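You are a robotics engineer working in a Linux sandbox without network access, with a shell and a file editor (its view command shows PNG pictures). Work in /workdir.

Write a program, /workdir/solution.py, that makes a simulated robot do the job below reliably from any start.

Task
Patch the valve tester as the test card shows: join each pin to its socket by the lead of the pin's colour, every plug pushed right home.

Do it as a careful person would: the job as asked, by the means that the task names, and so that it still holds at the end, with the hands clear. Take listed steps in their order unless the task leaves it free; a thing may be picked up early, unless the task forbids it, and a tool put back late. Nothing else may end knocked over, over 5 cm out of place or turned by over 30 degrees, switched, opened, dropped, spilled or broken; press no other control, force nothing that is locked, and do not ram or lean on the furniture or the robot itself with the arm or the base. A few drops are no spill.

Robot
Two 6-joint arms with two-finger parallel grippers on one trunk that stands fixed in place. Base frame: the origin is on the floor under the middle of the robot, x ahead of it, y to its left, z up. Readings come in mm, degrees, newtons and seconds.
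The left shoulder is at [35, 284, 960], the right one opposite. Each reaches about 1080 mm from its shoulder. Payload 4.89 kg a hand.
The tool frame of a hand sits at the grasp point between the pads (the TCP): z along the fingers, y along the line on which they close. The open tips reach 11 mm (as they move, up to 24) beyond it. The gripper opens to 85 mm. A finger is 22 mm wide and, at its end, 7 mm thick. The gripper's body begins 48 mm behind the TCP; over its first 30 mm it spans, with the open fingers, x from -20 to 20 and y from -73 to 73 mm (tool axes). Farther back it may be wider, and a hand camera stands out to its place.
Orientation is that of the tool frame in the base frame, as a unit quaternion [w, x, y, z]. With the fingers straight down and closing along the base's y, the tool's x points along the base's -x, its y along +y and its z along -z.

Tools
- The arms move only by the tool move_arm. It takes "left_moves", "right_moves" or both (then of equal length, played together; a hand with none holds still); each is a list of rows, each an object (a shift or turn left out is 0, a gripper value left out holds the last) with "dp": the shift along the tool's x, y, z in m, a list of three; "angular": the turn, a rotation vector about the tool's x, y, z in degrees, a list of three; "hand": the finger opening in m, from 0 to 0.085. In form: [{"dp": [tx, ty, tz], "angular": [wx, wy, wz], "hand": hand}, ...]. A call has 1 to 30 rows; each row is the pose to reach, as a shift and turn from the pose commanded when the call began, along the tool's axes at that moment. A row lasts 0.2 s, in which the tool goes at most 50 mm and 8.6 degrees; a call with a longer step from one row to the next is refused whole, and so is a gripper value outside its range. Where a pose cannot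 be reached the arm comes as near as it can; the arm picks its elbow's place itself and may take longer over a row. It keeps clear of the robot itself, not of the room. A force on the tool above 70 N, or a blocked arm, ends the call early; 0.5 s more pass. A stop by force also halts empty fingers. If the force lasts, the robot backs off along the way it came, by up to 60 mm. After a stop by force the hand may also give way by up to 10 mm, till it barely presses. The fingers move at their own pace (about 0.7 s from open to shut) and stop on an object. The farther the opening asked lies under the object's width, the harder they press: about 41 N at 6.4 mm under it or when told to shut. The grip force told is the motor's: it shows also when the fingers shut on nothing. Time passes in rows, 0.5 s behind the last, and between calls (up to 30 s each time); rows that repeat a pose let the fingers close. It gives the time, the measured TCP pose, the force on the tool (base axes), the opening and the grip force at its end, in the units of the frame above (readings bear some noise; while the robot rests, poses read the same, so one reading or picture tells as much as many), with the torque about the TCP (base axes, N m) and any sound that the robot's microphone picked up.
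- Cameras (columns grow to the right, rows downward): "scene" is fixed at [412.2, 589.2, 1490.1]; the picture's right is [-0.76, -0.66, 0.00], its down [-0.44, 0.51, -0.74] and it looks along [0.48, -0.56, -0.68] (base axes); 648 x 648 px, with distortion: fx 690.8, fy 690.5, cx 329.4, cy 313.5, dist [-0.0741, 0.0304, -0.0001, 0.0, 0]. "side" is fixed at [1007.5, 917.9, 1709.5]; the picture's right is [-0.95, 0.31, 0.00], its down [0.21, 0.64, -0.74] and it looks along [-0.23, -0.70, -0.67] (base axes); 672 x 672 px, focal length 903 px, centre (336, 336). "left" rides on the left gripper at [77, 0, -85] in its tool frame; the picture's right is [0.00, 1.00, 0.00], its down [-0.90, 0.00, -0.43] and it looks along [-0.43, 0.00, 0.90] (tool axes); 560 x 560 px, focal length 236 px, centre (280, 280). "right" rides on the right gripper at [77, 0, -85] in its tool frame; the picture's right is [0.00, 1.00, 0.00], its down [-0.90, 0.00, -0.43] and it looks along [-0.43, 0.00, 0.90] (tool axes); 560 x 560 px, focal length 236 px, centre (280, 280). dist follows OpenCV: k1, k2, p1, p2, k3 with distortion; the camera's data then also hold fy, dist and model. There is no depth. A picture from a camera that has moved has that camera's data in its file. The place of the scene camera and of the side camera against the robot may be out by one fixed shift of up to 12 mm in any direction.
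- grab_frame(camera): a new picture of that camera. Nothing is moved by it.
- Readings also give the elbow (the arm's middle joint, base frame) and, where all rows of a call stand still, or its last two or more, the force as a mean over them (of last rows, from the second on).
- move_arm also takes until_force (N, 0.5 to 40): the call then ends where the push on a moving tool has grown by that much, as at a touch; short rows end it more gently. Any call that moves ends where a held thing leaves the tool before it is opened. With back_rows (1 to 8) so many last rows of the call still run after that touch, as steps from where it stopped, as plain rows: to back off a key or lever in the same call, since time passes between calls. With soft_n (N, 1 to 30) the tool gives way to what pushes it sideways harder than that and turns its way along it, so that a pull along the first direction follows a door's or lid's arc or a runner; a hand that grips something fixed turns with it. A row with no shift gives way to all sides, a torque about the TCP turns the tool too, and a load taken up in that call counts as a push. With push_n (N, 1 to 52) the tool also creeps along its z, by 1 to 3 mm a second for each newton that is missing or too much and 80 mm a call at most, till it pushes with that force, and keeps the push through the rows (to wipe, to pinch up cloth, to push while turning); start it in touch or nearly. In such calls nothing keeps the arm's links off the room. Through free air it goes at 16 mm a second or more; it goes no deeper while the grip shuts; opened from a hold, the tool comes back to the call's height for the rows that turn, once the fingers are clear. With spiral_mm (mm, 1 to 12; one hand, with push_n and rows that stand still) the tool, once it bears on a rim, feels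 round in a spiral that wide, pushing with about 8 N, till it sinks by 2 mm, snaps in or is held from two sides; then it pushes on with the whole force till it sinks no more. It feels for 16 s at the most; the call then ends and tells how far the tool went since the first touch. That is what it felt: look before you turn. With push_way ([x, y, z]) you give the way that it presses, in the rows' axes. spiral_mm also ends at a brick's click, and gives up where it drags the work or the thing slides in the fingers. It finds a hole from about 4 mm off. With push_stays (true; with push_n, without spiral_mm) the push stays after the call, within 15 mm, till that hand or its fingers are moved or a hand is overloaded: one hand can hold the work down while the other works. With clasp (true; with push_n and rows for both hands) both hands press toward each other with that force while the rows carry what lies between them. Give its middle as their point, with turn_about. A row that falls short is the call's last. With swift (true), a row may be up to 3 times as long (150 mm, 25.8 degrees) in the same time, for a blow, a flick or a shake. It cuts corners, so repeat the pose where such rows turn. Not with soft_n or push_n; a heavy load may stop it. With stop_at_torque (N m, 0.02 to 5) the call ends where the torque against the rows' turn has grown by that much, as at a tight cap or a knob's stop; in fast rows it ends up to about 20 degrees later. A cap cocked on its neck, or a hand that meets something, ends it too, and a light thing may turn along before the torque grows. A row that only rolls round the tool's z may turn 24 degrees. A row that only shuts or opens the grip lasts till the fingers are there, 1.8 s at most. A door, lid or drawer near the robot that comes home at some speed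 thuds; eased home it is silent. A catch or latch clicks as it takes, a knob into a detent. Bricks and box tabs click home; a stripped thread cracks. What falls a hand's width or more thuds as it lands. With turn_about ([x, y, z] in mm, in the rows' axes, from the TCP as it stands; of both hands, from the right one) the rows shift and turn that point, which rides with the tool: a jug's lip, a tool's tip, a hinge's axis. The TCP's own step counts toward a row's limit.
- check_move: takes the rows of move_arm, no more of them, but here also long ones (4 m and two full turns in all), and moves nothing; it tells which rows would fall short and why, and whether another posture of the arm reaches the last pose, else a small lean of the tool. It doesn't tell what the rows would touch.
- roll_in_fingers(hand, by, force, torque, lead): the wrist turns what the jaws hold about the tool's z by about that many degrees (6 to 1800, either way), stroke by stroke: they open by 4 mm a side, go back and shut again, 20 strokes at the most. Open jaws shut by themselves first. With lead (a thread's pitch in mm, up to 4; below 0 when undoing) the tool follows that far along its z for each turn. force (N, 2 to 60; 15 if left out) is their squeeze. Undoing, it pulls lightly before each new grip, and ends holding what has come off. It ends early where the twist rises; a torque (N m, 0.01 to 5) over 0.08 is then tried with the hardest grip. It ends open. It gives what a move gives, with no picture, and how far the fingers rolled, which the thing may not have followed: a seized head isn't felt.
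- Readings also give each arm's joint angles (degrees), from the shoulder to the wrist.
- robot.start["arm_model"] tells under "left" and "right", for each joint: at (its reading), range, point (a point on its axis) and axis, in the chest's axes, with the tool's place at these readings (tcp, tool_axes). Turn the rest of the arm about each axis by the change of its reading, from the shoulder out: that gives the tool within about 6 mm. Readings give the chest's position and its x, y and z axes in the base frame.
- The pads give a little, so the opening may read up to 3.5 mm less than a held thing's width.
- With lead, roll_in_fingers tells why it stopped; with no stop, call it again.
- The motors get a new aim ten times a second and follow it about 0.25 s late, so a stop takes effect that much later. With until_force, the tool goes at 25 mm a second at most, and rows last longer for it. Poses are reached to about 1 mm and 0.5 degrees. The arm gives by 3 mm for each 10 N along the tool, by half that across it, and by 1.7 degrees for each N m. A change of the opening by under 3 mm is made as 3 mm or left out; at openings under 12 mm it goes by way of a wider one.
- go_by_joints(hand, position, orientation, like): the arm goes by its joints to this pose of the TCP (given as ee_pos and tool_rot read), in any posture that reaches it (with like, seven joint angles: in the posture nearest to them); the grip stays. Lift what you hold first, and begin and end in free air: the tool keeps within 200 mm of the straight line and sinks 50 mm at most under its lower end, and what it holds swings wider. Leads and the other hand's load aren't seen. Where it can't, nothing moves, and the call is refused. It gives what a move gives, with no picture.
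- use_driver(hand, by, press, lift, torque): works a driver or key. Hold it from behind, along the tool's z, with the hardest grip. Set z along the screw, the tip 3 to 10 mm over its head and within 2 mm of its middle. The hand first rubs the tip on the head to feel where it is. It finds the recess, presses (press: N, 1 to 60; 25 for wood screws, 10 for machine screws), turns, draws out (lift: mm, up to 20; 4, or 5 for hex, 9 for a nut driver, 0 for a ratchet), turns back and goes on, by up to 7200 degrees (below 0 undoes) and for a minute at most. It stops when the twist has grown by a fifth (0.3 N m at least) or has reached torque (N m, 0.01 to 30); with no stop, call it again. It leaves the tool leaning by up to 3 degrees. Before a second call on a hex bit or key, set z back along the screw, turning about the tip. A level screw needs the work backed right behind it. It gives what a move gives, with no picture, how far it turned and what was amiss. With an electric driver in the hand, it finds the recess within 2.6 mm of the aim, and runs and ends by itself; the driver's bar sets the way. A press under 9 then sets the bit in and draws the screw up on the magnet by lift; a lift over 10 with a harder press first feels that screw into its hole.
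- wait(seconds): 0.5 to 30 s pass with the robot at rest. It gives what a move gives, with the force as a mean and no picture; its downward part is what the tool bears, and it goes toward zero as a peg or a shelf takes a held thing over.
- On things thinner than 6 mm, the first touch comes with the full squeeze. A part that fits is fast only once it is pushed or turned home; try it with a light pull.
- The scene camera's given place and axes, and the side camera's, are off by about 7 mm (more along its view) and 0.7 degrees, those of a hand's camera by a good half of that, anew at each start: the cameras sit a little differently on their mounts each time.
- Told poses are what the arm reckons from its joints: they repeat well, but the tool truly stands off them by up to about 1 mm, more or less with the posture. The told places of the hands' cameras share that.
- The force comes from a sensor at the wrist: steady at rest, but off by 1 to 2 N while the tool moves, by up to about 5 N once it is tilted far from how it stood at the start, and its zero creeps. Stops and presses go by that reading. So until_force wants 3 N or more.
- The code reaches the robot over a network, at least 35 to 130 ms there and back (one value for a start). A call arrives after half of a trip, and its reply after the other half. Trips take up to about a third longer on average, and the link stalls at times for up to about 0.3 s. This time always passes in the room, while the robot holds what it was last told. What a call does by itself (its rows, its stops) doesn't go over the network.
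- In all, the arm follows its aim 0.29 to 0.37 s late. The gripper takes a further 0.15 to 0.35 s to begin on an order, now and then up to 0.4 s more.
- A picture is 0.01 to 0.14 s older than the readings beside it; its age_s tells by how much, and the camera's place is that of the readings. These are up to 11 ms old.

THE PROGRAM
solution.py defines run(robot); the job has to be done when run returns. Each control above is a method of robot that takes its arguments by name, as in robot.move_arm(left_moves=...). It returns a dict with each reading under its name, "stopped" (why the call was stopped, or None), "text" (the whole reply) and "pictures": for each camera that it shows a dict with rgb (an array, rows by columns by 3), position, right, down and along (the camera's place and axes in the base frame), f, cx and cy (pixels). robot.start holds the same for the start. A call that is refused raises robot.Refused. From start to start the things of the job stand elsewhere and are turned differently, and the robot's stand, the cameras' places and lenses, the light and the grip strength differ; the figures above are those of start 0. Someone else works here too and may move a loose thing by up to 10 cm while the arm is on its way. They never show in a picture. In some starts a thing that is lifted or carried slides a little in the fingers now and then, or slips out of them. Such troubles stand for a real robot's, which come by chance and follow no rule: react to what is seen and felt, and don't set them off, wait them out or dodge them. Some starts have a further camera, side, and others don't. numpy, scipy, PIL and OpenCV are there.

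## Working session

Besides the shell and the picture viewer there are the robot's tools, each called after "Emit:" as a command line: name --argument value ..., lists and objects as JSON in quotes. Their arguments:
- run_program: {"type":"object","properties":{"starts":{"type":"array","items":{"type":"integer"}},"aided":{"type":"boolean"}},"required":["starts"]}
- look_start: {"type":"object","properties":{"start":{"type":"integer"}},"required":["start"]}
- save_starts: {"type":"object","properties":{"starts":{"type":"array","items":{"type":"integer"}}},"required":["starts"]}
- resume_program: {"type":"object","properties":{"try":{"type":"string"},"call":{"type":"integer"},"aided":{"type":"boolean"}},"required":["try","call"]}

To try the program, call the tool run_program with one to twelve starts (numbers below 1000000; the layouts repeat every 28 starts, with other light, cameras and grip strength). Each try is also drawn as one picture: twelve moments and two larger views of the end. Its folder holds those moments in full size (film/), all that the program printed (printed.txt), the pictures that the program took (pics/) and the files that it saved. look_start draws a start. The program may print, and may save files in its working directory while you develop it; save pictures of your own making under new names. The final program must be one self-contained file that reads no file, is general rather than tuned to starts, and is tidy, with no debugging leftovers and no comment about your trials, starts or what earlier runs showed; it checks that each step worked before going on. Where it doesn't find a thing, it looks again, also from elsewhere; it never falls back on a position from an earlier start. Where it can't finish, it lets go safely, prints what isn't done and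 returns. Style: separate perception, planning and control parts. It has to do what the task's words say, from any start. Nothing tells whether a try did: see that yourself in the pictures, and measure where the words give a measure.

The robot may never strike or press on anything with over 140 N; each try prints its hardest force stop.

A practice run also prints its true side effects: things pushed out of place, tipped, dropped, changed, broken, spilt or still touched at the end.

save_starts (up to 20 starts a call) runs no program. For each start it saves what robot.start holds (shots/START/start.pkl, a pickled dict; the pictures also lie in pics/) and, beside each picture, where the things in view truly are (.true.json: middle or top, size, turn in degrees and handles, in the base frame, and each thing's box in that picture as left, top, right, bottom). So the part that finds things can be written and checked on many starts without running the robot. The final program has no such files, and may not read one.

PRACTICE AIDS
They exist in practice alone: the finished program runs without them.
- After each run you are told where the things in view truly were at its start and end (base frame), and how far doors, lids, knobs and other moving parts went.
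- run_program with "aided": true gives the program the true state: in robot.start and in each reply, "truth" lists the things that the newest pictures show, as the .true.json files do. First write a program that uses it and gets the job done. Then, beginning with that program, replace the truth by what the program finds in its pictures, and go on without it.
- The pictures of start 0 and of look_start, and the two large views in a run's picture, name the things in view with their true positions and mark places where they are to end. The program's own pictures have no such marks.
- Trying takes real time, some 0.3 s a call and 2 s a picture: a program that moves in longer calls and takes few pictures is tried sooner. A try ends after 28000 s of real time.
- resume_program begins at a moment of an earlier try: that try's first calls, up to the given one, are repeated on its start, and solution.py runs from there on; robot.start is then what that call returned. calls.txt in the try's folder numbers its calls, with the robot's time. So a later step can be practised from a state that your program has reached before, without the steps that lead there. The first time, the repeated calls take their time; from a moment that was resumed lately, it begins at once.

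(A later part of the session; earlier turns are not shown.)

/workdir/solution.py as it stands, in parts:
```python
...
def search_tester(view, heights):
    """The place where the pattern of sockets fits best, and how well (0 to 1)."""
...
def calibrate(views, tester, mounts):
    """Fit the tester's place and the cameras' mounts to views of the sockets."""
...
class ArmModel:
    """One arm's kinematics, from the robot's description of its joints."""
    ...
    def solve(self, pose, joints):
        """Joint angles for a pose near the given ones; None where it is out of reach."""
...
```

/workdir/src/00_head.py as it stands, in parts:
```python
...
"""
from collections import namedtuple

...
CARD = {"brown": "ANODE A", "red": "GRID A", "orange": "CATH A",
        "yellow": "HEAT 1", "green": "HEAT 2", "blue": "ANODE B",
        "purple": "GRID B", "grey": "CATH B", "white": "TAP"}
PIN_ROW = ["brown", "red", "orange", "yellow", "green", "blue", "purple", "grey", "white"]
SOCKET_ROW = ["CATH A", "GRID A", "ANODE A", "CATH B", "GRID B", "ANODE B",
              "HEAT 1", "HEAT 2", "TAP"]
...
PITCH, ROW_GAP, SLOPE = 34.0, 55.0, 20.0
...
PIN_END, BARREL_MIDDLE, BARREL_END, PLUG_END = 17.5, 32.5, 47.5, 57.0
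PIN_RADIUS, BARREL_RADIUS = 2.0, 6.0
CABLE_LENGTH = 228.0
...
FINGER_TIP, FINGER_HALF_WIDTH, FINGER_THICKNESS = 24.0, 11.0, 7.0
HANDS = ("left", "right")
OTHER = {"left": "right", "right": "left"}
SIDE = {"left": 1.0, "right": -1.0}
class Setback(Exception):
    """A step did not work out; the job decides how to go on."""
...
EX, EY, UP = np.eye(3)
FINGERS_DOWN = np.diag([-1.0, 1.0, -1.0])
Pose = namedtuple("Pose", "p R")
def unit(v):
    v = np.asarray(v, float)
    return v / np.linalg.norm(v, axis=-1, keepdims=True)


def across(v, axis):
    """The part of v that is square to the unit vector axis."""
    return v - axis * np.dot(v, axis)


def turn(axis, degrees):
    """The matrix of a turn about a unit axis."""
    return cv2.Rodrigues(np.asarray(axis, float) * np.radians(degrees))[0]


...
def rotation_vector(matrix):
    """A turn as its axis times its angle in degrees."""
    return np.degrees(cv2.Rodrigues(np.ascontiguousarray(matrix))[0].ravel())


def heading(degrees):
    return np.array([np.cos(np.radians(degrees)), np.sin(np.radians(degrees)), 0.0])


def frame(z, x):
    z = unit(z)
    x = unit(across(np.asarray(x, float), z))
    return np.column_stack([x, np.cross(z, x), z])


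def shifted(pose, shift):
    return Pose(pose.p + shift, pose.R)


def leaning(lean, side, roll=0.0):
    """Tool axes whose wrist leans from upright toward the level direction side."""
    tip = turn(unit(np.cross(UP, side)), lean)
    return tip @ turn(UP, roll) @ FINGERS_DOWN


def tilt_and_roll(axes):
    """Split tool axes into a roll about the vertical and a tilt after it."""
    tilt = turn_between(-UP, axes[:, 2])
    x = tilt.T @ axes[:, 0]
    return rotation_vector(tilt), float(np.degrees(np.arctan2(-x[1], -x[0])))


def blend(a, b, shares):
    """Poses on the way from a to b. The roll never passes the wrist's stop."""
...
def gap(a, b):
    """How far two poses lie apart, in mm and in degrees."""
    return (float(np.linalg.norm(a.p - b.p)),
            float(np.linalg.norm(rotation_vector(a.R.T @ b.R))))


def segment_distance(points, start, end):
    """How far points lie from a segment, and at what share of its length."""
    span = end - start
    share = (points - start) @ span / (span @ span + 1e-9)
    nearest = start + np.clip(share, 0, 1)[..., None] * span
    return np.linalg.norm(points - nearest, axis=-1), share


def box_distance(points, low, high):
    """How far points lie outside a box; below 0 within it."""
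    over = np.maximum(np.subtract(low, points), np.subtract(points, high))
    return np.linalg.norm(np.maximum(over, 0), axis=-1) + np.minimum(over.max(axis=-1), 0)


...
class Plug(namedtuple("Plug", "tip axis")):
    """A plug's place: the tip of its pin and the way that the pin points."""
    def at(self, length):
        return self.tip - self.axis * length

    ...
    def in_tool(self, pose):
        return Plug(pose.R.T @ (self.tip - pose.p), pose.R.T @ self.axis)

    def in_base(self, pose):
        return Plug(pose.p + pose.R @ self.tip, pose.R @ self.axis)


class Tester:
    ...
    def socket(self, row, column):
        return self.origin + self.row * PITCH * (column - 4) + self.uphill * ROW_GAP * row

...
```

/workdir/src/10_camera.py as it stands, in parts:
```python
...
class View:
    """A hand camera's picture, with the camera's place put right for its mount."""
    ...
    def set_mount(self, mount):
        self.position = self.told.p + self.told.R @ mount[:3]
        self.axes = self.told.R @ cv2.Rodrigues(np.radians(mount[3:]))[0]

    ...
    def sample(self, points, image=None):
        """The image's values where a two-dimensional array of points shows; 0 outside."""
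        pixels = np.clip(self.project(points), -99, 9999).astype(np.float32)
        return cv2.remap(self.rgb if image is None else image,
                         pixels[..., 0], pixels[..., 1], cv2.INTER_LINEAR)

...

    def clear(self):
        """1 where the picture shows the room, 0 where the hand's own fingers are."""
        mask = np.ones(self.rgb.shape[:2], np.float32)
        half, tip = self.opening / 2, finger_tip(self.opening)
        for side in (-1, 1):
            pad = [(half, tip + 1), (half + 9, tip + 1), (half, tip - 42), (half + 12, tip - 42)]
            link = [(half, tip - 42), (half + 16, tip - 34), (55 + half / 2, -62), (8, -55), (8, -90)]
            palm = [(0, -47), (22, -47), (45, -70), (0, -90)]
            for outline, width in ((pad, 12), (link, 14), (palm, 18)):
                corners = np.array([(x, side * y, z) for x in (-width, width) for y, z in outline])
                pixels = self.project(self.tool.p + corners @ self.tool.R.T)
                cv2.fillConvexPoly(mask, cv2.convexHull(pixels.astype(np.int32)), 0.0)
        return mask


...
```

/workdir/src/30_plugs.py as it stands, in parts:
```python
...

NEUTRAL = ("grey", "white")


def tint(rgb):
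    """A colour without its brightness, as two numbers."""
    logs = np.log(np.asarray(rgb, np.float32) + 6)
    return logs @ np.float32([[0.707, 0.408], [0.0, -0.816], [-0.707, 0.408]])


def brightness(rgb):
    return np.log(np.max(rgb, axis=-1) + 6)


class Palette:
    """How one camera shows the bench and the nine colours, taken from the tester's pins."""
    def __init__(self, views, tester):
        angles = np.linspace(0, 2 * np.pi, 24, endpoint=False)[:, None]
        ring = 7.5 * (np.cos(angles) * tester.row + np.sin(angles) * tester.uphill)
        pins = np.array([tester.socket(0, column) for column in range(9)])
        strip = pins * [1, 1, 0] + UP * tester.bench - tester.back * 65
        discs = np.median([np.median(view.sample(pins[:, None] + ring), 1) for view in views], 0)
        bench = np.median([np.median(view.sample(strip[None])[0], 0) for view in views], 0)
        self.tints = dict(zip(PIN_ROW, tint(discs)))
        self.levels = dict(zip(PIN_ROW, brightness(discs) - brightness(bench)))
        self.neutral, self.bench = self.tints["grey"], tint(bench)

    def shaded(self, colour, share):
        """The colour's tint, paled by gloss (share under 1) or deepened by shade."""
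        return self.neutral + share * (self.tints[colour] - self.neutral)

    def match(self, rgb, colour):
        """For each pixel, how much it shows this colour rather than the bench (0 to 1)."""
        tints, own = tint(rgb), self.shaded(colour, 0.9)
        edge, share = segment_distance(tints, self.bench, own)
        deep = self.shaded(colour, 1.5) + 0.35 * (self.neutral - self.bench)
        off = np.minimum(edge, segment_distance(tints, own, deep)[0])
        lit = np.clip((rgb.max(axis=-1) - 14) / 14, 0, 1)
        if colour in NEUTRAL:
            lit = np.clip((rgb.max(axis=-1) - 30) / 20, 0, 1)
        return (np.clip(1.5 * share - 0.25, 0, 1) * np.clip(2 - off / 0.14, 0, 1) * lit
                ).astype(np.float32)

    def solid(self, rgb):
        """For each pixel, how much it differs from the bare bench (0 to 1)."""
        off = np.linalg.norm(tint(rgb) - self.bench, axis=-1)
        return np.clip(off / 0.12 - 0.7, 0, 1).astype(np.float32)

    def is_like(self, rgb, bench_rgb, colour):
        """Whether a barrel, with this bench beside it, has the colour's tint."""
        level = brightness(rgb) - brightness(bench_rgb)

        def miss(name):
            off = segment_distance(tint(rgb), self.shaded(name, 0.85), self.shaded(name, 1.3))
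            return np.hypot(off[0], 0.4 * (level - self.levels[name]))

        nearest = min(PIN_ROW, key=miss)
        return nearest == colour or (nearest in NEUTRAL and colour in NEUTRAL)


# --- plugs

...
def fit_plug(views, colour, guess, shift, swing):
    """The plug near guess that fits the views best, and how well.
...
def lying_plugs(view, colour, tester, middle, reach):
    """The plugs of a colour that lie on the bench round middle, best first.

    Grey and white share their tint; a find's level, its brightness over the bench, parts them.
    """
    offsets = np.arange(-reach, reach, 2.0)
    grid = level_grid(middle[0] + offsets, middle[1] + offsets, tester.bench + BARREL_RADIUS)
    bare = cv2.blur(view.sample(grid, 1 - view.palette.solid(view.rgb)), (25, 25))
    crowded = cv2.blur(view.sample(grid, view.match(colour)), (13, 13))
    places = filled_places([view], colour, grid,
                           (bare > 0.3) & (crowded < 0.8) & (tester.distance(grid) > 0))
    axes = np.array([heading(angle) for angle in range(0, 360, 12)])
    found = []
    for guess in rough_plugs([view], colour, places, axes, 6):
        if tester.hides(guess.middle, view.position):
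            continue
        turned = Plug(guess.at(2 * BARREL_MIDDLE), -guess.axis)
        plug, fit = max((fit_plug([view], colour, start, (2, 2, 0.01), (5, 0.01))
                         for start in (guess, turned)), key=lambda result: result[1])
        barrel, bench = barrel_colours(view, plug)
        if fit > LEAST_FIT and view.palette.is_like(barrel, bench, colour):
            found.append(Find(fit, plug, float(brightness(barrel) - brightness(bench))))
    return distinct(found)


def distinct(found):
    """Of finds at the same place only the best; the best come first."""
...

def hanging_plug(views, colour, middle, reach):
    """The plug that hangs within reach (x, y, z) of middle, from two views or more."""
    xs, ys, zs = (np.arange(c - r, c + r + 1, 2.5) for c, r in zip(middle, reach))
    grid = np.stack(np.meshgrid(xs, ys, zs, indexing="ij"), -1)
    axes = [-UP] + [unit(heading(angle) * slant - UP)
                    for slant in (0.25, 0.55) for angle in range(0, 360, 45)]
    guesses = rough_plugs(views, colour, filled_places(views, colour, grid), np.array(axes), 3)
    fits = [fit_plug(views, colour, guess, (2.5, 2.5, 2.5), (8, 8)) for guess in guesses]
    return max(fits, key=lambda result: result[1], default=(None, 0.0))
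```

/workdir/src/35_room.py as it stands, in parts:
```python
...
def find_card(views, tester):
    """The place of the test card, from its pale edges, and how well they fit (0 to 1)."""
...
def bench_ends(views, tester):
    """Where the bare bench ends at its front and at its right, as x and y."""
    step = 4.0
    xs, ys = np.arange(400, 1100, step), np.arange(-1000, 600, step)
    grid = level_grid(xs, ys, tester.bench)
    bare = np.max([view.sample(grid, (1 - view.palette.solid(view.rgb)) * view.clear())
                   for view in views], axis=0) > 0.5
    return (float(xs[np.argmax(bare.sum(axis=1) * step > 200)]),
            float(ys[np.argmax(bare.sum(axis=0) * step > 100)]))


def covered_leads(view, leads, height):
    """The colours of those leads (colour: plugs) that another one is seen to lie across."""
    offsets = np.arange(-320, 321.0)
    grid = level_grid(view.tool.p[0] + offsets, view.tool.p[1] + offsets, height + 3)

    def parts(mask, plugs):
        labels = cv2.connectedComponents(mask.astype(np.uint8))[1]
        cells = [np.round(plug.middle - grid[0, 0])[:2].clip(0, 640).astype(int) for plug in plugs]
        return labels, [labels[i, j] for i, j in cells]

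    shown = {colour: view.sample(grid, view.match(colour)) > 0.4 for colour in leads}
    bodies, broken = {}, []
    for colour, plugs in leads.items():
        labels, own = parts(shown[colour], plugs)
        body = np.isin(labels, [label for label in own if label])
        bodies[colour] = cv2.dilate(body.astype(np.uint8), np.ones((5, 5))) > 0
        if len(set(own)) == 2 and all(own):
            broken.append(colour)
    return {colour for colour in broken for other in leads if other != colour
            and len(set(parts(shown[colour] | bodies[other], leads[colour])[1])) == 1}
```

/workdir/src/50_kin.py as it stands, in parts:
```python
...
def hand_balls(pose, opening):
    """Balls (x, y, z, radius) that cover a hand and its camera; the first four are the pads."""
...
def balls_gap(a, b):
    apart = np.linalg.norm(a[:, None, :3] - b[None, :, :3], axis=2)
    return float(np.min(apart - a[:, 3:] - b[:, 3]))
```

```bash
cd /workdir && cat > src/55_plan.py <<'EOF'
GRIP_SLANT = 35.0
OPEN_WIDE, OPEN_TO_PICK, OPEN_TO_TAKE, OPEN_AT_PANEL, SHUT = 85.0, 26.0, 45.0, 23.0, 0.0

# A plug as it is best held: slanted in the pads, its barrel 6 mm proud of the fingertips.
BEST_AXIS = turn(EY, GRIP_SLANT) @ UP
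BEST_GRIP = Plug(np.array([0.0, 0.0, 12.0]) + BEST_AXIS * 39.5, BEST_AXIS)


def placing(grip, tip, axis, side):
    """The pose that puts a held plug at tip, along axis, with the wrist leaning toward side."""
    axes = frame(axis, side) @ frame(grip.axis, EX).T
    return Pose(tip - axes @ grip.tip, axes)


def backed(pose, distance):
    return shifted(pose, -pose.R[:, 2] * distance)


def looking(target, distance, lean, side, roll):
    """A pose from which the hand's camera sees target clear of the fingers."""
    axes = leaning(lean, heading(side), roll)
    return Pose(target - axes @ (unit([-0.3, 0, 0.95]) * distance + [77, 0, -85]), axes)


def resting(hand):
    return Pose(np.array([600.0, SIDE[hand] * 320, 1020.0]), leaning(20, -EX))


def hanging_place(held):
    """Where the other plug's middle hangs when this plug is held in the air."""
    rise = -held.axis[2]
    return held.at(PLUG_END) - across(held.axis, UP) * 35 - UP * (227 - 49 * rise - 24 * rise ** 2)


def patching_order(targets, covered):
    """An order of the leads that fills the upper row outward, and takes top leads first.

    targets gives each colour's column; covered holds pairs (lower lead, upper lead).
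    """
    colours = sorted(targets, key=targets.get)
    orders = []
    for ways in product((False, True), repeat=len(colours) - 1):
        low = high = ways.count(False)
        order = [colours[low]]
        for way in ways:
            low, high = low - (not way), high + way
            order.append(colours[high if way else low])
        orders.append(order)

    def cost(order):
        early = sum(order.index(lower) < order.index(upper) for lower, upper in covered)
        crossed = sum(min(PIN_ROW.index(a), targets[a]) < targets[b] < max(PIN_ROW.index(a), targets[a])
                      for i, a in enumerate(order) for b in order[i + 1:])
        return 10 * early + crossed + 0.1 * abs(targets[order[0]] - 4)

    return min(orders, key=cost)


class Planner:
    """Chooses poses and ways that the arms can reach and that keep clear of the room."""

    def __init__(self, start):
        chest = Pose(np.array(start["chest position"], float), np.array(start["chest axes"]).T)
        self.models = {hand: ArmModel(start["arm_model"][hand], chest) for hand in HANDS}
        self.tester, self.card, self.front, self.wall = None, None, 0.0, -560.0
        self.patched = []

    # --- clearance

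    def body(self, hand, pose, opening):
        """The balls that cover a hand and its arm; None if the pose is out of reach."""
        joints = self.models[hand].solve(pose)
        if joints is None:
            return None
        return np.vstack([hand_balls(pose, opening), self.models[hand].balls(joints)])

    def distance(self, points):
        """How far points lie from the bench, the wall, the tester and the card."""
        gaps = [points[:, 1] - self.wall]
        if self.tester:
            local = self.tester.local(points)
            gaps += [points[:, 2] - self.tester.bench, self.tester.distance(points),
                     box_distance(local, (100, -150, 0), (160, 150, 55)),
                     box_distance(local, (110, -20, 0), (150, 20, 90))]
        if self.card:
            gaps.append(self.card.distance(points))
        return np.min(gaps, axis=0)

    def margin(self, poses, openings, hanging=None):
        """The least gap between the arms, or a hanging lead, and all else; pads aside."""
        bodies = [self.body(hand, pose, openings[hand]) for hand, pose in poses.items()]
        if any(body is None for body in bodies):
            return -999.0
        gaps = [balls_gap(*bodies) - 10] if len(bodies) == 2 else []
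        gaps += [np.min(self.distance(body[4:, :3]) - body[4:, 3]) for body in bodies]
        if hanging:
            hand, grip = hanging
            lowest = hanging_place(grip.in_base(poses[hand])) - UP * BARREL_MIDDLE
            gaps += [self.distance(lowest[None])[0] - 15, self.wiring_distance(lowest[None])[0]]
        return float(min(gaps))

    def wiring_distance(self, points):
        """How far points lie from the space that the patched leads take up."""
        if not self.patched:
            return np.full(len(points), 999.0)
        panel = (points - self.tester.origin) @ np.column_stack(
            [self.tester.row, self.tester.uphill, self.tester.normal])
        return box_distance(panel, (-165, -35, 0), (165, ROW_GAP + 25, 145))

    def way_margin(self, now, stages, openings, hanging=None):
        least = 999.0
        for stage in stages:
            goals = {**now, **stage}
            steps = max(max(np.divide(gap(now[hand], goals[hand]), (30, 10))) for hand in now)
            shares = np.linspace(0, 1, int(steps) + 2)[1:]
            ways = {hand: blend(now[hand], goals[hand], shares) for hand in now}
            for i in range(len(shares)):
                poses = {hand: way[i] for hand, way in ways.items()}
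                least = min(least, self.margin(poses, openings, hanging))
                for hand in stage:
                    balls = hand_balls(poses[hand], openings[hand])
                    least = min(least, np.min(self.wiring_distance(balls[:, :3]) - balls[:, 3]) + 25)
            now = goals
        return least

    def route(self, now, goals, openings, hanging=None):
        """Stages that bring the hands from now to their goals, round what is in the way."""
        ends = [self.way_margin(poses, [poses], openings, hanging)
                for poses in (now, {**now, **goals})]
        wanted = min(20.0, min(ends) - 2)
        ways = [[goals]]
        for back, rise in ((0, 70), (70, 30), (60, 150), (160, 60), (150, 220), (260, 160)):
            shift = UP * rise - EX * back
            first, second = ({hand: shifted(poses[hand], shift) for hand in goals}
                             for poses in (now, goals))
            ways += [[second, goals], [first, goals], [first, second, goals]]
        margins = []
        for way in ways:
            margins.append(self.way_margin(now, way, openings, hanging))
            if margins[-1] >= wanted > -500:
                return way
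        if max(margins) < 0:
            raise Setback("there is no free way for the arms")
        return ways[int(np.argmax(margins))]

    # --- picking a plug off the bench

    def picks(self, plug):
        """Ways to grip a lying plug's barrel: (awkwardness, pose)."""
        yaw = np.degrees(np.arctan2(plug.axis[1], plug.axis[0]))
        pads = np.array([(x, y * (OPEN_TO_PICK / 2 + FINGER_THICKNESS), FINGER_TIP)
                         for x in (-FINGER_HALF_WIDTH, FINGER_HALF_WIDTH) for y in (-1, 1)])
        for skew, lean, tilt in product((0, -12, 12, -23, 23, -33, 33), (20, 5, 32, 44, 56, -20, -35),
                                        (0, -7, 7)):
            way = heading(yaw + skew)
            axes = turn(way, tilt) @ leaning(lean, -way, yaw + skew - 180)
            slope = np.tan(np.radians(abs(lean)))
            chord = (min(5 / slope, 2 * FINGER_HALF_WIDTH) - 5 * slope) / 2 * np.sign(lean)
            corner = np.array([-FINGER_HALF_WIDTH * np.sign(lean), 0, FINGER_TIP])
            place = plug.middle - way * chord - axes @ corner
            place[2] = plug.middle[2] - BARREL_RADIUS + 1.0 - np.min(pads @ axes[2])
            cost = (skew / 16) ** 2 + ((lean - 20) / 30) ** 2 + (tilt / 5) ** 2
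            yield cost, Pose(place, axes)

    def pick(self, hands, plugs, clutter):
        """The best (hand, plug, pose, approach) for these plugs; clutter rates a pose."""
        ways = [(cost + clutter(pose), hand, plug, pose)
                for plug in plugs for cost, pose in self.picks(plug) for hand in hands]
        best, best_cost = None, 99.0
        for cost, hand, plug, pose in sorted(ways, key=lambda way: way[0]):
            if cost > best_cost:
                break
            pads = hand_balls(pose, OPEN_TO_PICK)[:4]
            if np.min(self.tester.distance(pads[:, :3])) < 9:
                continue
            lifted = shifted(pose, UP * 12)
            for approach in (shifted(pose, UP * 60), backed(shifted(pose, UP * 25), 60)):
                margin = min(self.margin({hand: p}, {hand: OPEN_TO_PICK}) for p in (lifted, approach))
                total = cost + max(0.0, 30 - margin) / 8
                if margin > 8 and total < best_cost:
                    best, best_cost = (hand, plug, pose, approach), total
        if best is None:
            raise Setback("no plug of the lead can be reached")
        return best

    # --- passing a hanging plug from hand to hand

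    def station(self):
        """Where a lead is passed on: its hanging plug's middle, over the bench beside the tester."""
        corner = self.tester.socket(0, 0) - self.tester.row * 31
        return np.array([max(self.front + 105, corner[0] - 60), corner[1] + 125, self.tester.bench + 80])

    def taking(self, hand, plug):
        """The pose that takes a hanging plug in the best grip."""
        return placing(BEST_GRIP, plug.tip, plug.axis, heading(180 - 45 * SIDE[hand]))

    def watching(self, hand, middle):
        """Two poses from which a hand sees a plug that hangs near middle."""
        pose = self.taking(hand, Plug(middle - UP * BARREL_MIDDLE, -UP))
        outward = pose.R[:, 1] * np.sign(pose.R[1, 1]) * SIDE[hand]
        return [shifted(backed(pose, 85), outward * aside + pose.R[:, 0] * 15) for aside in (35, -35)]

    def holding(self, hand, grip):
        """The pose in which a hand lets its lead hang at the station."""
        station, other = self.station(), OTHER[hand]
        takes = self.watching(other, station)
        takes.append(self.taking(other, Plug(station - UP * BARREL_MIDDLE, -UP)))
        openings = {hand: 12.0, other: OPEN_TO_TAKE}
        best, best_cost = None, 99.0
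        for lean, side, roll in product((25, 38, 50), (20, 45), (45, 75, 105)):
            axes = leaning(lean, heading(180 - side * SIDE[hand]), -roll * SIDE[hand])
            held = grip.in_base(Pose(np.zeros(3), axes))
            pose = Pose(station - hanging_place(held), axes)
            margin = min(self.margin({hand: shifted(pose, UP * 15), other: take}, openings)
                         for take in takes)
            cost = max(0.0, 35 - margin) / 8 + 8 * max(0.0, -held.axis[2] - 0.7) + lean / 50 + roll / 150
            if margin > -5 and cost < best_cost:
                best, best_cost = pose, cost
        if best is None:
            raise Setback("the hands cannot meet")
        return best

    # --- plugging in

    def wiring(self):
        """Points on the plugs that stand in the panel, and on the arches of their leads."""
        plugs, arches, normal = [np.zeros((0, 3))], [np.zeros((0, 3))], self.tester.normal
        angles = np.linspace(0, np.pi, 20)[:, None]
        for marks in self.patched:
            a, b = (self.tester.socket(*mark) for mark in marks)
            plugs += [foot + normal * np.array([[10], [24]]) for foot in (a, b)]
            height = 0.47 * np.sqrt(CABLE_LENGTH ** 2 - 1.2 * np.sum((a - b) ** 2))
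            arches.append(a + (b - a) * (1 - np.cos(angles)) / 2
                          + normal * (40 + height * np.sin(angles)))
        return np.vstack(plugs), np.vstack(arches)

    def plugging(self, grip, mark, azimuth, height):
        """The pose with the pin's tip this high over a socket; azimuth turns the lean leftward."""
        normal = self.tester.normal
        return placing(grip, self.tester.socket(*mark) + normal * height, -normal,
                       turn(normal, -azimuth) @ -self.tester.uphill)

    def plugging_way(self, hand, grip, mark):
        """The side from which a hand best comes to a socket: (awkwardness, azimuth)."""
        plugs, arches = self.wiring()
        ways = [(99.0, 0.0)]
        for outward in (-15, 0, 15, 35, 55, 75, 90):
            azimuth = outward * SIDE[hand]
            poses = [self.plugging(grip, mark, azimuth, height) for height in (-PIN_END, 40, 150)]
            margin = min(self.margin({hand: pose}, {hand: OPEN_AT_PANEL}) for pose in poses)
            balls = hand_balls(poses[0], OPEN_AT_PANEL)

            def depths(points):
                return np.max(balls[:, 3] - np.linalg.norm(points[:, None] - balls[:, :3], axis=2), 1)

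            cost = (np.sum(np.maximum(depths(plugs) + 9, 0)) + np.sum(np.maximum(depths(arches) + 10, 0)) / 40
                    + max(0.0, 12 - margin) / 2 + abs(outward - (60 if mark[0] else 10)) / 60)
            if margin > -3:
                ways.append((float(cost), azimuth))
        return min(ways)


EOF
cat > src/70_control.py <<'EOF'
# ========================================================================= control

class Arms:
    """Moves both arms to poses in the base frame, and takes the hands' pictures."""

    ROWS_A_CALL, ROW_MM, ROW_DEGREES = 30, 45.0, 8.0

    def __init__(self, robot):
        self.robot, self.reading = robot, robot.start
        self.mounts = {hand: np.zeros(6) for hand in HANDS}
        self.palettes = {hand: None for hand in HANDS}

    def pose(self, hand):
        w, x, y, z = self.reading[hand + "_tool_rot"]
        return Pose(np.array(self.reading[hand + "_ee_pos"], float),
                    Rotation.from_quat([x, y, z, w]).as_matrix())

    def poses(self):
        return {hand: self.pose(hand) for hand in HANDS}

    def opening(self, hand):
        return float(self.reading[hand + "_opening"])

    def force(self, hand):
        return np.array(self.reading[hand + "_ft_force"], float)

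    def heard(self, sound):
        return any(line.startswith("heard") and sound in line
                   for line in self.reading["text"].splitlines())

    def look(self, hand):
        picture = self.robot.grab_frame(camera=hand)["pictures"][hand]
        return View(hand, picture, self.pose(hand), self.opening(hand),
                    self.mounts[hand], self.palettes[hand])

    def wait(self, seconds):
        self.reading = self.robot.wait(seconds=seconds)

    def send(self, paths, openings=None, **options):
        """One call, with a pose for each row. True if nothing stopped it."""
        rows = {}
        for hand, path in paths.items():
            start = self.pose(hand)
            grip = {"hand": openings[hand] / 1000} if hand in (openings or {}) else {}
            rows[hand + "_moves"] = [
                {"dp": np.round(start.R.T @ (pose.p - start.p) / 1000, 6).tolist(),
                 "angular": np.round(rotation_vector(start.R.T @ pose.R), 3).tolist(), **grip}
                for pose in path]
        self.reading = self.robot.move_arm(**rows, **options)
        return not self.reading["stopped"]

    def rows(self, stages, pace):
        """The poses, row by row, that lead through the stages, easing in and out of each."""
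        hands = [hand for hand in HANDS if any(hand in stage for stage in stages)]
        paths = {hand: [] for hand in hands}
        now = {hand: self.pose(hand) for hand in hands}
        for stage in stages:
            goals, count = {**now, **stage}, 1.0
            for hand in hands:
                probe = blend(now[hand], goals[hand], np.linspace(0, 1, 9))
                distance, angle = np.max([gap(a, b) for a, b in zip(probe, probe[1:])], 0) * 8
                count = max(count, distance / pace, angle / self.ROW_DEGREES)
            ramp = int(min(3, count // 2))
            steps = np.arange(1, int(np.ceil(count)) + ramp + 1)
            speeds = np.minimum(np.minimum(steps, steps[::-1]) / (ramp + 1), 1.0)
            for hand in hands:
                paths[hand] += blend(now[hand], goals[hand], np.cumsum(speeds) / speeds.sum())
            now = goals
        return paths

    def move(self, *stages, pace=ROW_MM, openings=None, **options):
        """Go through stages, each a pose for one or both hands. True if nothing stopped it."""
        paths = self.rows(stages, pace)
        while any(paths.values()):
            count = 1
            while count < self.ROWS_A_CALL and all(
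                    count < len(path) and gap(self.pose(hand), path[count])[1] < 160
                    for hand, path in paths.items()):
                count += 1
            part = {hand: path[:count] for hand, path in paths.items()}
            if not self.send(part, openings, **options):
                return False
            paths = {hand: path[count:] for hand, path in paths.items()}
            if any(paths.values()):
                misses = [gap(self.pose(hand), part[hand][-1]) for hand in part]
                if np.any(np.max(misses, axis=0) > (15, 5)):
                    return False
                bridge = self.rows([{hand: path[0] for hand, path in paths.items()}], pace)
                paths = {hand: bridge[hand] + path[1:] for hand, path in paths.items()}
        return True

    def grip(self, hand, opening):
        """Drive the fingers to an opening and tell the one that they reach."""
        self.send({hand: [self.pose(hand)]}, {hand: opening})
        return self.opening(hand)

    def press(self, hand, way, force, **options):
        """Push along a way in the tool's axes until the hand sinks no more."""
        self.send({hand: [self.pose(hand)] * 3}, push_n=force, push_way=way.tolist(), **options)


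EOF
sed -i 's/^from collections import namedtuple/from collections import namedtuple\nfrom itertools import product/' src/00_head.py
python - <<'EOF'
p='/workdir/src/30_plugs.py'; s=open(p).read()
a=s.index("    def is_like"); b=s.index("# --- plugs")
s=s[:a]+'''    def is_like(self, rgb, colour):
        """Whether a barrel has the tint of this colour or of its twin."""
        def miss(name):
            return segment_distance(tint(rgb), self.shaded(name, 0.85), self.shaded(name, 1.4))[0]

        return min(PIN_ROW, key=miss) in (colour, TWINS.get(colour))


'''+s[b:]
s=s.replace('''NEUTRAL = ("grey", "white")
''','''# Twins have nearly the same tint and differ in brightness; the darker one comes first.
TWIN_PAIRS = (("grey", "white"), ("brown", "orange"))
TWINS = {**dict(TWIN_PAIRS), **{light: dark for dark, light in TWIN_PAIRS}}
''')
s=s.replace('if colour in NEUTRAL:','if colour in ("grey", "white"):')
s=s.replace("view.palette.is_like(barrel, bench, colour)","view.palette.is_like(barrel, colour)")
s=s.replace("deep = self.shaded(colour, 1.5) +","deep = self.shaded(colour, 1.9 if colour == \"brown\" else 1.5) +")
s=s.replace("        self.levels = dict(zip(PIN_ROW, brightness(discs) - brightness(bench)))\n","")
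s=s.replace('''    Grey and white share their tint; a find's level, its brightness over the bench, parts them.
''','''    Plugs of its twin may be among them; a find's level, its brightness over the bench, tells.
''')
s=s.replace('''def hanging_plug(''','''def lying_leads(views, tester):
    """The plugs of all nine leads, as far as the views show them: {colour: finds}."""
    found = {colour: [find for view in views
                      for find in lying_plugs(view, colour, tester, view.tool.p, 300)]
             for colour in PIN_ROW if colour != "white"}
    leads = {colour: distinct(finds)[:2] for colour, finds in found.items() if colour not in TWINS}
    for dark, light in TWIN_PAIRS:
        four = sorted(distinct(found[dark] + found.get(light, []))[:4], key=lambda find: find.level)
        if len(four) == 4 and four[2].level + four[3].level > four[0].level + four[1].level + 0.4:
            leads[dark], leads[light] = four[:2], four[2:]
    return {colour: finds for colour, finds in leads.items() if len(finds) == 2}


def clutter_under(view, pose, height):
    """How much lies where the open fingers of this pose come down or close (0 to 1)."""
    foot = pose.p + pose.R[:, 2] * FINGER_TIP
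    along, aside = unit(across(pose.R[:, 0], UP)), unit(across(pose.R[:, 1], UP))
    offsets = np.array([*range(-22, -9), *range(10, 23)], float)
    points = foot + along * np.arange(-16, 13, 2.0)[:, None, None] + aside * offsets[:, None]
    points[..., 2] = height + 5
    return float(view.sample(points, view.solid()).mean())


def hanging_plug(''')
s=s.replace("1 - view.palette.solid(view.rgb)), (25","1 - view.solid()), (25")
open(p,'w').write(s)
p='/workdir/src/10_camera.py'; s=open(p).read()
s=s.replace('''    def clear(self):''','''    def solid(self):
        """Where the picture shows anything but the bare bench and the hand's own fingers."""
        if None not in self.matches:
            self.matches[None] = self.palette.solid(self.rgb) * self.clear()
        return self.matches[None]

    def clear(self):''')
open(p,'w').write(s)
p='/workdir/src/35_room.py'; s=open(p).read()
s=s.replace("(1 - view.palette.solid(view.rgb)) * view.clear())","view.clear() - view.solid())")
s=s.replace('"""The colours of those leads (colour: plugs) that another one is seen to lie across."""','"""Pairs (lower, upper) of those leads (colour: plugs) that lie across each other."""')
s=s.replace("return {colour for colour in broken for other","return {(colour, other) for colour in broken for other")
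open(p,'w').write(s)
EOF
cat > src/80_job.py <<'EOF'
# ========================================================================= the job

class Job:
    """Surveys the bench, then patches lead after lead."""

    def __init__(self, robot):
        self.arms, self.plan = Arms(robot), Planner(robot.start)
        self.targets = {colour: SOCKET_ROW.index(CARD[colour]) for colour in PIN_ROW}
        self.leads, self.levels, self.covered, self.overviews = {}, {}, set(), {}
        self.grips = {}

    # --- moving

    def travel(self, goals, openings=None, hanging=None, pace=Arms.ROW_MM):
        """Bring hands to their goals through free air."""
        widths = {hand: max(self.arms.opening(hand), (openings or {}).get(hand, 0)) for hand in HANDS}
        stages = self.plan.route(self.arms.poses(), goals, widths, hanging)
        self.go(*stages, openings=openings, pace=pace)

    def go(self, *stages, **options):
        if not self.arms.move(*stages, **options):
            raise Setback("a move was stopped: %s" % self.arms.reading["stopped"])

    def settle(self, hand, pose):
        """Take out what a move has left between a hand and its pose."""
        for _ in range(2):
            distance, angle = gap(self.arms.pose(hand), pose)
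            if distance > 0.6 or angle > 0.6:
                self.go({hand: pose}, pace=15)

    def view_from(self, hand, pose, **options):
        self.travel({hand: pose}, **options)
        return self.arms.look(hand)

    # --- surveying

    def survey(self):
        """Find the tester, the card, the bench's ends and the leads, and put the cameras right."""
        self.travel({"right": resting("right")})
        for y in (-40, 160, -160):
            first = self.view_from("left", Pose(np.array([740.0, y, 980.0]), FINGERS_DOWN))
            tester, score = search_tester(first, (771, 781, 791))
            if score > 0.5:
                break
        else:
            raise Setback("the tester is not in sight")
        self.plan.tester = tester
        panel, cards, benches = [first], [], []
        for hand in HANDS:
            side, middle = SIDE[hand], tester.origin + tester.uphill * 25
            for place in ((200, 5, 180, 0), (190, 35, 180 - 40 * side, -45 * side),
                          (190, 30, 180 + 30 * side, 40 * side), (170, 50, 180, 0)):
                panel.append(self.view_from(hand, looking(middle, *place)))
            cards.append(self.view_from(hand, Pose(tester.origin + (-10, 70 * side, 200),
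                                                   leaning(70, -EX))))
            benches += self.look_over_bench(hand)
            self.travel({hand: resting(hand)})
        tester, self.arms.mounts, counts, miss = calibrate(panel, tester, self.arms.mounts)
        note("calibrated", tester.origin, tester.yaw, self.arms.mounts, counts, miss)
        self.plan.tester = tester
        for hand in HANDS:
            self.arms.palettes[hand] = Palette([view for view in panel if view.hand == hand], tester)
        for view in cards + benches:
            view.set_mount(self.arms.mounts[view.hand])
            view.palette = self.arms.palettes[view.hand]
        self.plan.card, fit = find_card(cards, tester)
        self.plan.front, self.plan.wall = bench_ends(benches, tester)
        note("room", self.plan.card.origin, fit, self.plan.front, self.plan.wall)
        finds = lying_leads(benches, tester)
        self.leads = {colour: [find.plug for find in pair] for colour, pair in finds.items()}
        self.levels = {colour: np.mean([find.level for find in pair]) for colour, pair in finds.items()}
        for view in benches:
            self.covered |= covered_leads(view, self.leads, tester.bench)
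        self.overviews = benches
        note("leads", {c: [(round(f.fit, 2), f.plug.middle, round(f.level, 2)) for f in p]
                       for c, p in finds.items()}, self.covered)
        dump("survey", (tester.origin, tester.yaw, self.arms.mounts,
                        {h: p.__dict__ for h, p in self.arms.palettes.items()}))

    def look_over_bench(self, hand):
        origin = self.plan.tester.origin
        return [self.view_from(hand, Pose(origin + (ahead, 270 * SIDE[hand], 110), leaning(lean, -EX)))
                for ahead, lean in ((-60, 5), (70, 20))]

    # --- lifting a lead

    def plugs_in_view(self, view, colour, middle, reach):
        twin = TWINS.get(colour)
        finds = lying_plugs(view, colour, self.plan.tester, middle, reach)
        if twin in self.leads:
            finds = [find for find in finds if abs(find.level - self.levels[colour])
                     < abs(find.level - self.levels[twin])]
        return [find.plug for find in finds[:2]]

    def pick_up(self, colour):
        """Grip one plug of a lying lead; tells the hand."""
        bench, plugs = self.plan.tester.bench, self.leads[colour]
        hand = "left" if self.plan.tester.local(plugs[0].middle)[1] < 0 else "right"
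        view = min((view for view in self.overviews if view.hand == hand),
                   key=lambda view: np.linalg.norm(view.position - plugs[0].middle))
        for attempt in range(4):
            here = self.arms.pose(hand)

            def clutter(pose):
                moved = gap(here, pose)[1] / 40 + gap(here, pose)[0] / 100 if attempt else 0
                return 25 * clutter_under(view, pose, bench) + moved

            _, plug, pose, approach = self.plan.pick([hand], plugs, clutter)
            note("pick", colour, plug, tilt_and_roll(pose.R), clutter_under(view, pose, bench))
            distance, angle = gap(here, approach)
            if attempt and distance < 20 and angle < 15:
                break
            view = self.view_from(hand, approach, openings={hand: OPEN_TO_PICK})
            plugs = self.plugs_in_view(view, colour, plug.middle, 150)
            if not plugs:
                raise Setback("the lead is not where it was")
        above = shifted(pose, UP * 16)
        self.go({hand: above}, pace=25)
        self.settle(hand, above)
        self.arms.move({hand: pose}, pace=4, until_force=4)
        width = self.arms.grip(hand, SHUT)
        if not 9.5 < width < 18:
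            raise Setback("the fingers missed the plug")
        held = plug.in_tool(self.arms.pose(hand))
        self.grips[hand] = Plug(held.tip * (1, 0, 1), unit(held.axis * (1, 0, 1)))
        self.go({hand: above}, {hand: approach}, pace=15)
        return hand

    def lift(self, hand):
        """Raise a gripped lead clear of the bench and bring it to the station."""
        grip, goal = self.grips[hand], self.plan.holding(hand, self.grips[hand])
        pose = self.arms.pose(hand)
        lowest = hanging_place(grip.in_base(pose))[2] - BARREL_MIDDLE
        rise = self.plan.tester.bench + 45 - lowest
        now, widths = self.arms.poses(), {h: self.arms.opening(h) for h in HANDS}
        ways = [[{hand: shifted(pose, -EX * back * 0.7 + UP * rise * 0.2)},
                 {hand: Pose(pose.p - EX * back + UP * rise, turn(EY, -back / 6) @ pose.R)}]
                for back in (0, 40, 80, 120, 160)]
        way = max(ways, key=lambda way: min(self.plan.way_margin(now, way, widths), 8))
        self.go(*way, pace=25)
        other = OTHER[hand]
        self.travel({hand: goal}, hanging=(hand, grip), pace=30)

    # --- passing plugs from hand to hand

    def take_hanging(self, hand, colour):
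        """Take the plug that hangs from the other hand."""
        holder = OTHER[hand]
        middle = hanging_place(self.grips[holder].in_base(self.arms.pose(holder)))
        views = [self.view_from(hand, pose, openings={hand: OPEN_TO_TAKE})
                 for pose in self.plan.watching(hand, middle)]
        plug, fit = hanging_plug(views, colour, middle, (70, 70, 55))
        note("hanging", plug, fit, "expected", middle, "held", self.grips[holder].in_base(self.arms.pose(holder)))
        if fit < 0.45:
            raise Setback("no plug hangs from the hand")
        self.go({hand: backed(self.plan.taking(hand, plug), 45)}, pace=25)
        views.append(self.arms.look(hand))
        plug, fit = fit_plug(views, colour, plug, (2, 2, 2), (4, 4))
        note("refit", plug, fit, [fit_plug([v], colour, plug, (2, 2, 2), (4, 4)) for v in views])
        pose = self.plan.taking(hand, plug)
        self.go({hand: pose}, pace=15)
        self.settle(hand, pose)
        peek(self, hand)
        width = self.arms.grip(hand, SHUT)
        if not 10 < width < 13.5:
            raise Setback("the fingers missed the hanging plug")
        held = plug.in_tool(self.arms.pose(hand))
        self.grips[hand] = Plug(held.tip * (1, 0, 1), unit(held.axis * (1, 0, 1)))
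        note("grip", hand, self.grips[hand])
        peek(self, hand, "scene")

    def swing(self, goals):
        """Stages that bring two hands with one lead between them round each other to their goals."""
        now = self.arms.poses()
        ways = {hand: blend(now[hand], goals[hand], (0.25, 0.5, 0.75)) for hand in HANDS}
        stages = []
        for left, right in zip(ways["left"], ways["right"]):
            span = (self.grips["left"].in_base(left).at(PLUG_END)
                    - self.grips["right"].in_base(right).at(PLUG_END))
            wanted = np.sqrt(max(165 ** 2 - span[0] ** 2 - span[2] ** 2, 0))
            spread = EY * max(0.0, min(wanted, 140) - span[1]) / 2
            stages.append({"left": shifted(left, spread), "right": shifted(right, -spread)})
        return stages + [goals]

    def let_hang(self, hand):
        """Lower this hand's plug under the other hand and let it go."""
        holder = OTHER[hand]
        held = self.plan.holding(holder, self.grips[holder])
        station = self.plan.station()
        axes = self.plan.taking(hand, Plug(station, -UP)).R
        toward = unit(across(-axes[:, 2], UP))
        pose = Pose(station + toward * 20 + UP * 10 - axes @ self.grips[hand].middle, axes)
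        stages = self.swing({holder: held, hand: pose})
        note("swing margin", self.plan.way_margin(self.arms.poses(), stages, {h: 12 for h in HANDS}))
        self.go(*stages, pace=30)
        peek(self, "scene")
        self.arms.grip(hand, OPEN_TO_TAKE)
        del self.grips[hand]
        self.go({hand: backed(pose, 60)}, pace=20)

    # --- plugging in

    def plug_in(self, hand, mark, azimuth):
        """Push the held plug home from just above its socket."""
        grip, tester = self.grips[hand], self.plan.tester

        def height():
            return float((grip.in_base(self.arms.pose(hand)).tip - tester.socket(*mark)) @ tester.normal)

        near = self.plan.plugging(grip, mark, azimuth, 5)
        self.settle(hand, near)
        peek(self, hand)
        self.arms.move({hand: shifted(near, -tester.normal * 17)}, pace=2.5, until_force=4)
        note("touch at", height())
        self.arms.press(hand, grip.axis, 30, spiral_mm=4)
        snapped = self.arms.heard("snap")
        note("pushed to", height(), snapped, tester.local(grip.in_base(self.arms.pose(hand)).tip + tester.normal * -height()) - tester.local(tester.socket(*mark)))
        if not snapped:
            self.arms.press(hand, grip.axis, 48, spiral_mm=2)
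            snapped = self.arms.heard("snap")
            note("pushed again to", height(), snapped)
        peek(self, hand)
        if not snapped and height() > -14:
            raise Setback("the plug did not go home")
        self.arms.grip(hand, OPEN_AT_PANEL)
        del self.grips[hand]
        self.go({hand: backed(self.arms.pose(hand), 150)}, pace=20)

    def connect(self, colour):
        """Plug in the two plugs that the hands hold: the upper one, then the lower one."""
        tester, plan = self.plan.tester, self.plan
        upper, lower = (1, self.targets[colour]), (0, PIN_ROW.index(colour))
        ways = {hand: (plan.plugging_way(hand, self.grips[hand], upper),
                       plan.plugging_way(OTHER[hand], self.grips[OTHER[hand]], lower)) for hand in HANDS}
        first = min(HANDS, key=lambda hand: ways[hand][0][0] + ways[hand][1][0])
        second = OTHER[first]
        (_, first_way), (_, second_way) = ways[first]
        note("ways", ways, first)
        waiting_way = SIDE[second] * max(25, second_way * SIDE[second])

        def pair(height, second_height):
            aside = -tester.row * SIDE[second] * 95 - tester.uphill * 90
            return {first: plan.plugging(self.grips[first], upper, first_way, height),
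                    second: shifted(plan.plugging(self.grips[second], upper, waiting_way, second_height), aside)}

        high = pair(165, 185)
        shift = across(plan.station() - np.mean([pose.p for pose in high.values()], axis=0), UP)
        stages = self.swing({hand: shifted(pose, shift * 0.7) for hand, pose in high.items()}) + [high]
        note("pair margin", plan.way_margin(self.arms.poses(), stages, {h: 12 for h in HANDS}))
        self.go(*stages, pace=30)
        peek(self, first, second, "scene")
        self.go(pair(5, 65), pace=20)
        self.plug_in(first, upper, first_way)
        peek(self, "scene")
        self.travel({first: resting(first)})
        grip = self.grips[second]
        self.go({second: shifted(plan.plugging(grip, lower, second_way, 60), -tester.uphill * 35)},
                {second: plan.plugging(grip, lower, second_way, 45)},
                {second: plan.plugging(grip, lower, second_way, 5)}, pace=20)
        self.plug_in(second, lower, second_way)
        plan.patched.append((upper, lower))
        self.travel({second: resting(second)})
        peek(self, "scene")

    def patch(self, colour):
        first = self.pick_up(colour)
        self.lift(first)
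        self.take_hanging(OTHER[first], colour)
        self.let_hang(first)
        self.take_hanging(first, colour)
        self.connect(colour)
        del self.leads[colour]


EOF
cat > dev_hooks.py <<'EOF'
# ---------------------------------------------------------------- development hooks
import pickle as _pk, time as _tm, sys as _sys, traceback as _tb, re as _re
np.set_printoptions(precision=1, suppress=True, linewidth=250)
_N=[0,0]; _T0=_tm.time(); TAG=['']; PEEK=[True]
def _fmt(x):
    if isinstance(x,Plug): return 'Plug(mid %s ax %s)'%(x.middle,np.array2string(x.axis,precision=2))
    if isinstance(x,(float,np.floating)): return '%.2f'%x
    if isinstance(x,dict): return '{'+', '.join('%s: %s'%(k,_fmt(v)) for k,v in x.items())+'}'
    if isinstance(x,(list,tuple)): return '['+', '.join(_fmt(v) for v in x)+']'
    return str(x)
def note(*a):
    with open('log.txt','a') as f: f.write(' '.join(_fmt(x) for x in a)+'\n')
def dump(name,x): _pk.dump(x,open(name+'.pkl','wb'))
def _caller(skip=()):
    f=_sys._getframe(2)
    while f.f_code.co_name.startswith(('<','_')) or f.f_code.co_name in skip: f=f.f_back
    return f.f_code.co_name
_look=Arms.look
def _look2(self,hand):
    v=_look(self,hand); _N[0]+=1; _N[1]+=1
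    d=dict(v.picture); d['rgb']=cv2.imencode('.png',v.picture['rgb'][:,:,::-1])[1]
    d.update(hand=hand,tool=tuple(v.tool),opening=v.opening,mount=self.mounts[hand],other=tuple(self.pose(OTHER[hand])),other_opening=self.opening(OTHER[hand]),time=self.reading['time'],palette=self.palettes[hand] and self.palettes[hand].__dict__,grips={h:tuple(g) for h,g in getattr(self,'_grips',{}).items()})
    name=f"s{_N[0]:03d}_{hand}_{_caller(('view_from','peek'))}{TAG[0]}"
    _pk.dump(d,open(name+'.pkl','wb')); note(f'   [{_N[1]}] snap',name); v.name=name
    return v
Arms.look=_look2
def peek(job,*cams):
    if not PEEK[0]: return
    job.arms._grips=job.grips
    for c in cams:
        if c in HANDS: job.arms.look(c)
        else:
            r=job.arms.robot.grab_frame(camera=c); _N[0]+=1; _N[1]+=1
            name=f"s{_N[0]:03d}_{c}_{_caller(('peek',))}{TAG[0]}.jpg"; cv2.imwrite(name,r['pictures'][c]['rgb'][:,:,::-1]); note(f'   [{_N[1]}] snap',name)
            if r.get('truth'): note('   truth',[(t['centre'],t['yaw'],t['tilt']) for t in r['truth'] if t['name']==TAG[0][1:]+' test plug'])
_send=Arms.send
def _send2(self,paths,openings=None,**o):
    ok=_send(self,paths,openings,**o); _N[1]+=1; r=self.reading
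    s=f"   [{_N[1]}] {_caller(('move','go','travel','view_from','grip','press'))} t={r['time']} real={_tm.time()-_T0:.0f} n={len(next(iter(paths.values())))} {({k:v for k,v in o.items() if k!='push_way'}) or ''}"
    for h in paths: s+=f" {h[0].upper()} {self.pose(h).p} e={gap(self.pose(h),paths[h][-1])[0]:.1f}/{gap(self.pose(h),paths[h][-1])[1]:.1f} F={self.force(h)} o={self.opening(h)}"
    extra=[l[:150] for l in r['text'].split('\n') if ':' in l and not l.startswith(('left_','right_','time','chest','left joints','right joints','stopped'))]
    note(s,('STOP '+r['stopped'][:130]) if r['stopped'] else '',extra or '')
    return ok
Arms.send=_send2
_wait=Arms.wait
def _wait2(self,s):
    _wait(self,s); _N[1]+=1
Arms.wait=_wait2
_patch=Job.patch
def _patch2(self,c):
    TAG[0]='_'+c; self.arms._grips=self.grips; note('=====',c); return _patch(self,c)
Job.patch=_patch2
EOF
cat > e4.py <<'EOF'
def run(robot):
    job=Job(robot)
    try:
        job.survey()
        order=patching_order(job.targets,job.covered); note('order',order)
        for c in order[:2]: job.patch(c)
    except Exception as e:
        note(_tb.format_exc()); print('failed',TAG,repr(e)[:200]); peek(job,'scene','left','right')
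EOF
cat > build.sh <<'EOF'
#!/bin/bash
cd /workdir; cat src/[0-9]*.py "$@" > solution.py; python -c "import ast;ast.parse(open('solution.py').read())"; python -m pyflakes solution.py 2>/dev/null; wc -l solution.py
EOF
chmod +x build.sh; ./build.sh dev_hooks.py e4.py
```

```text
1468 solution.py
```

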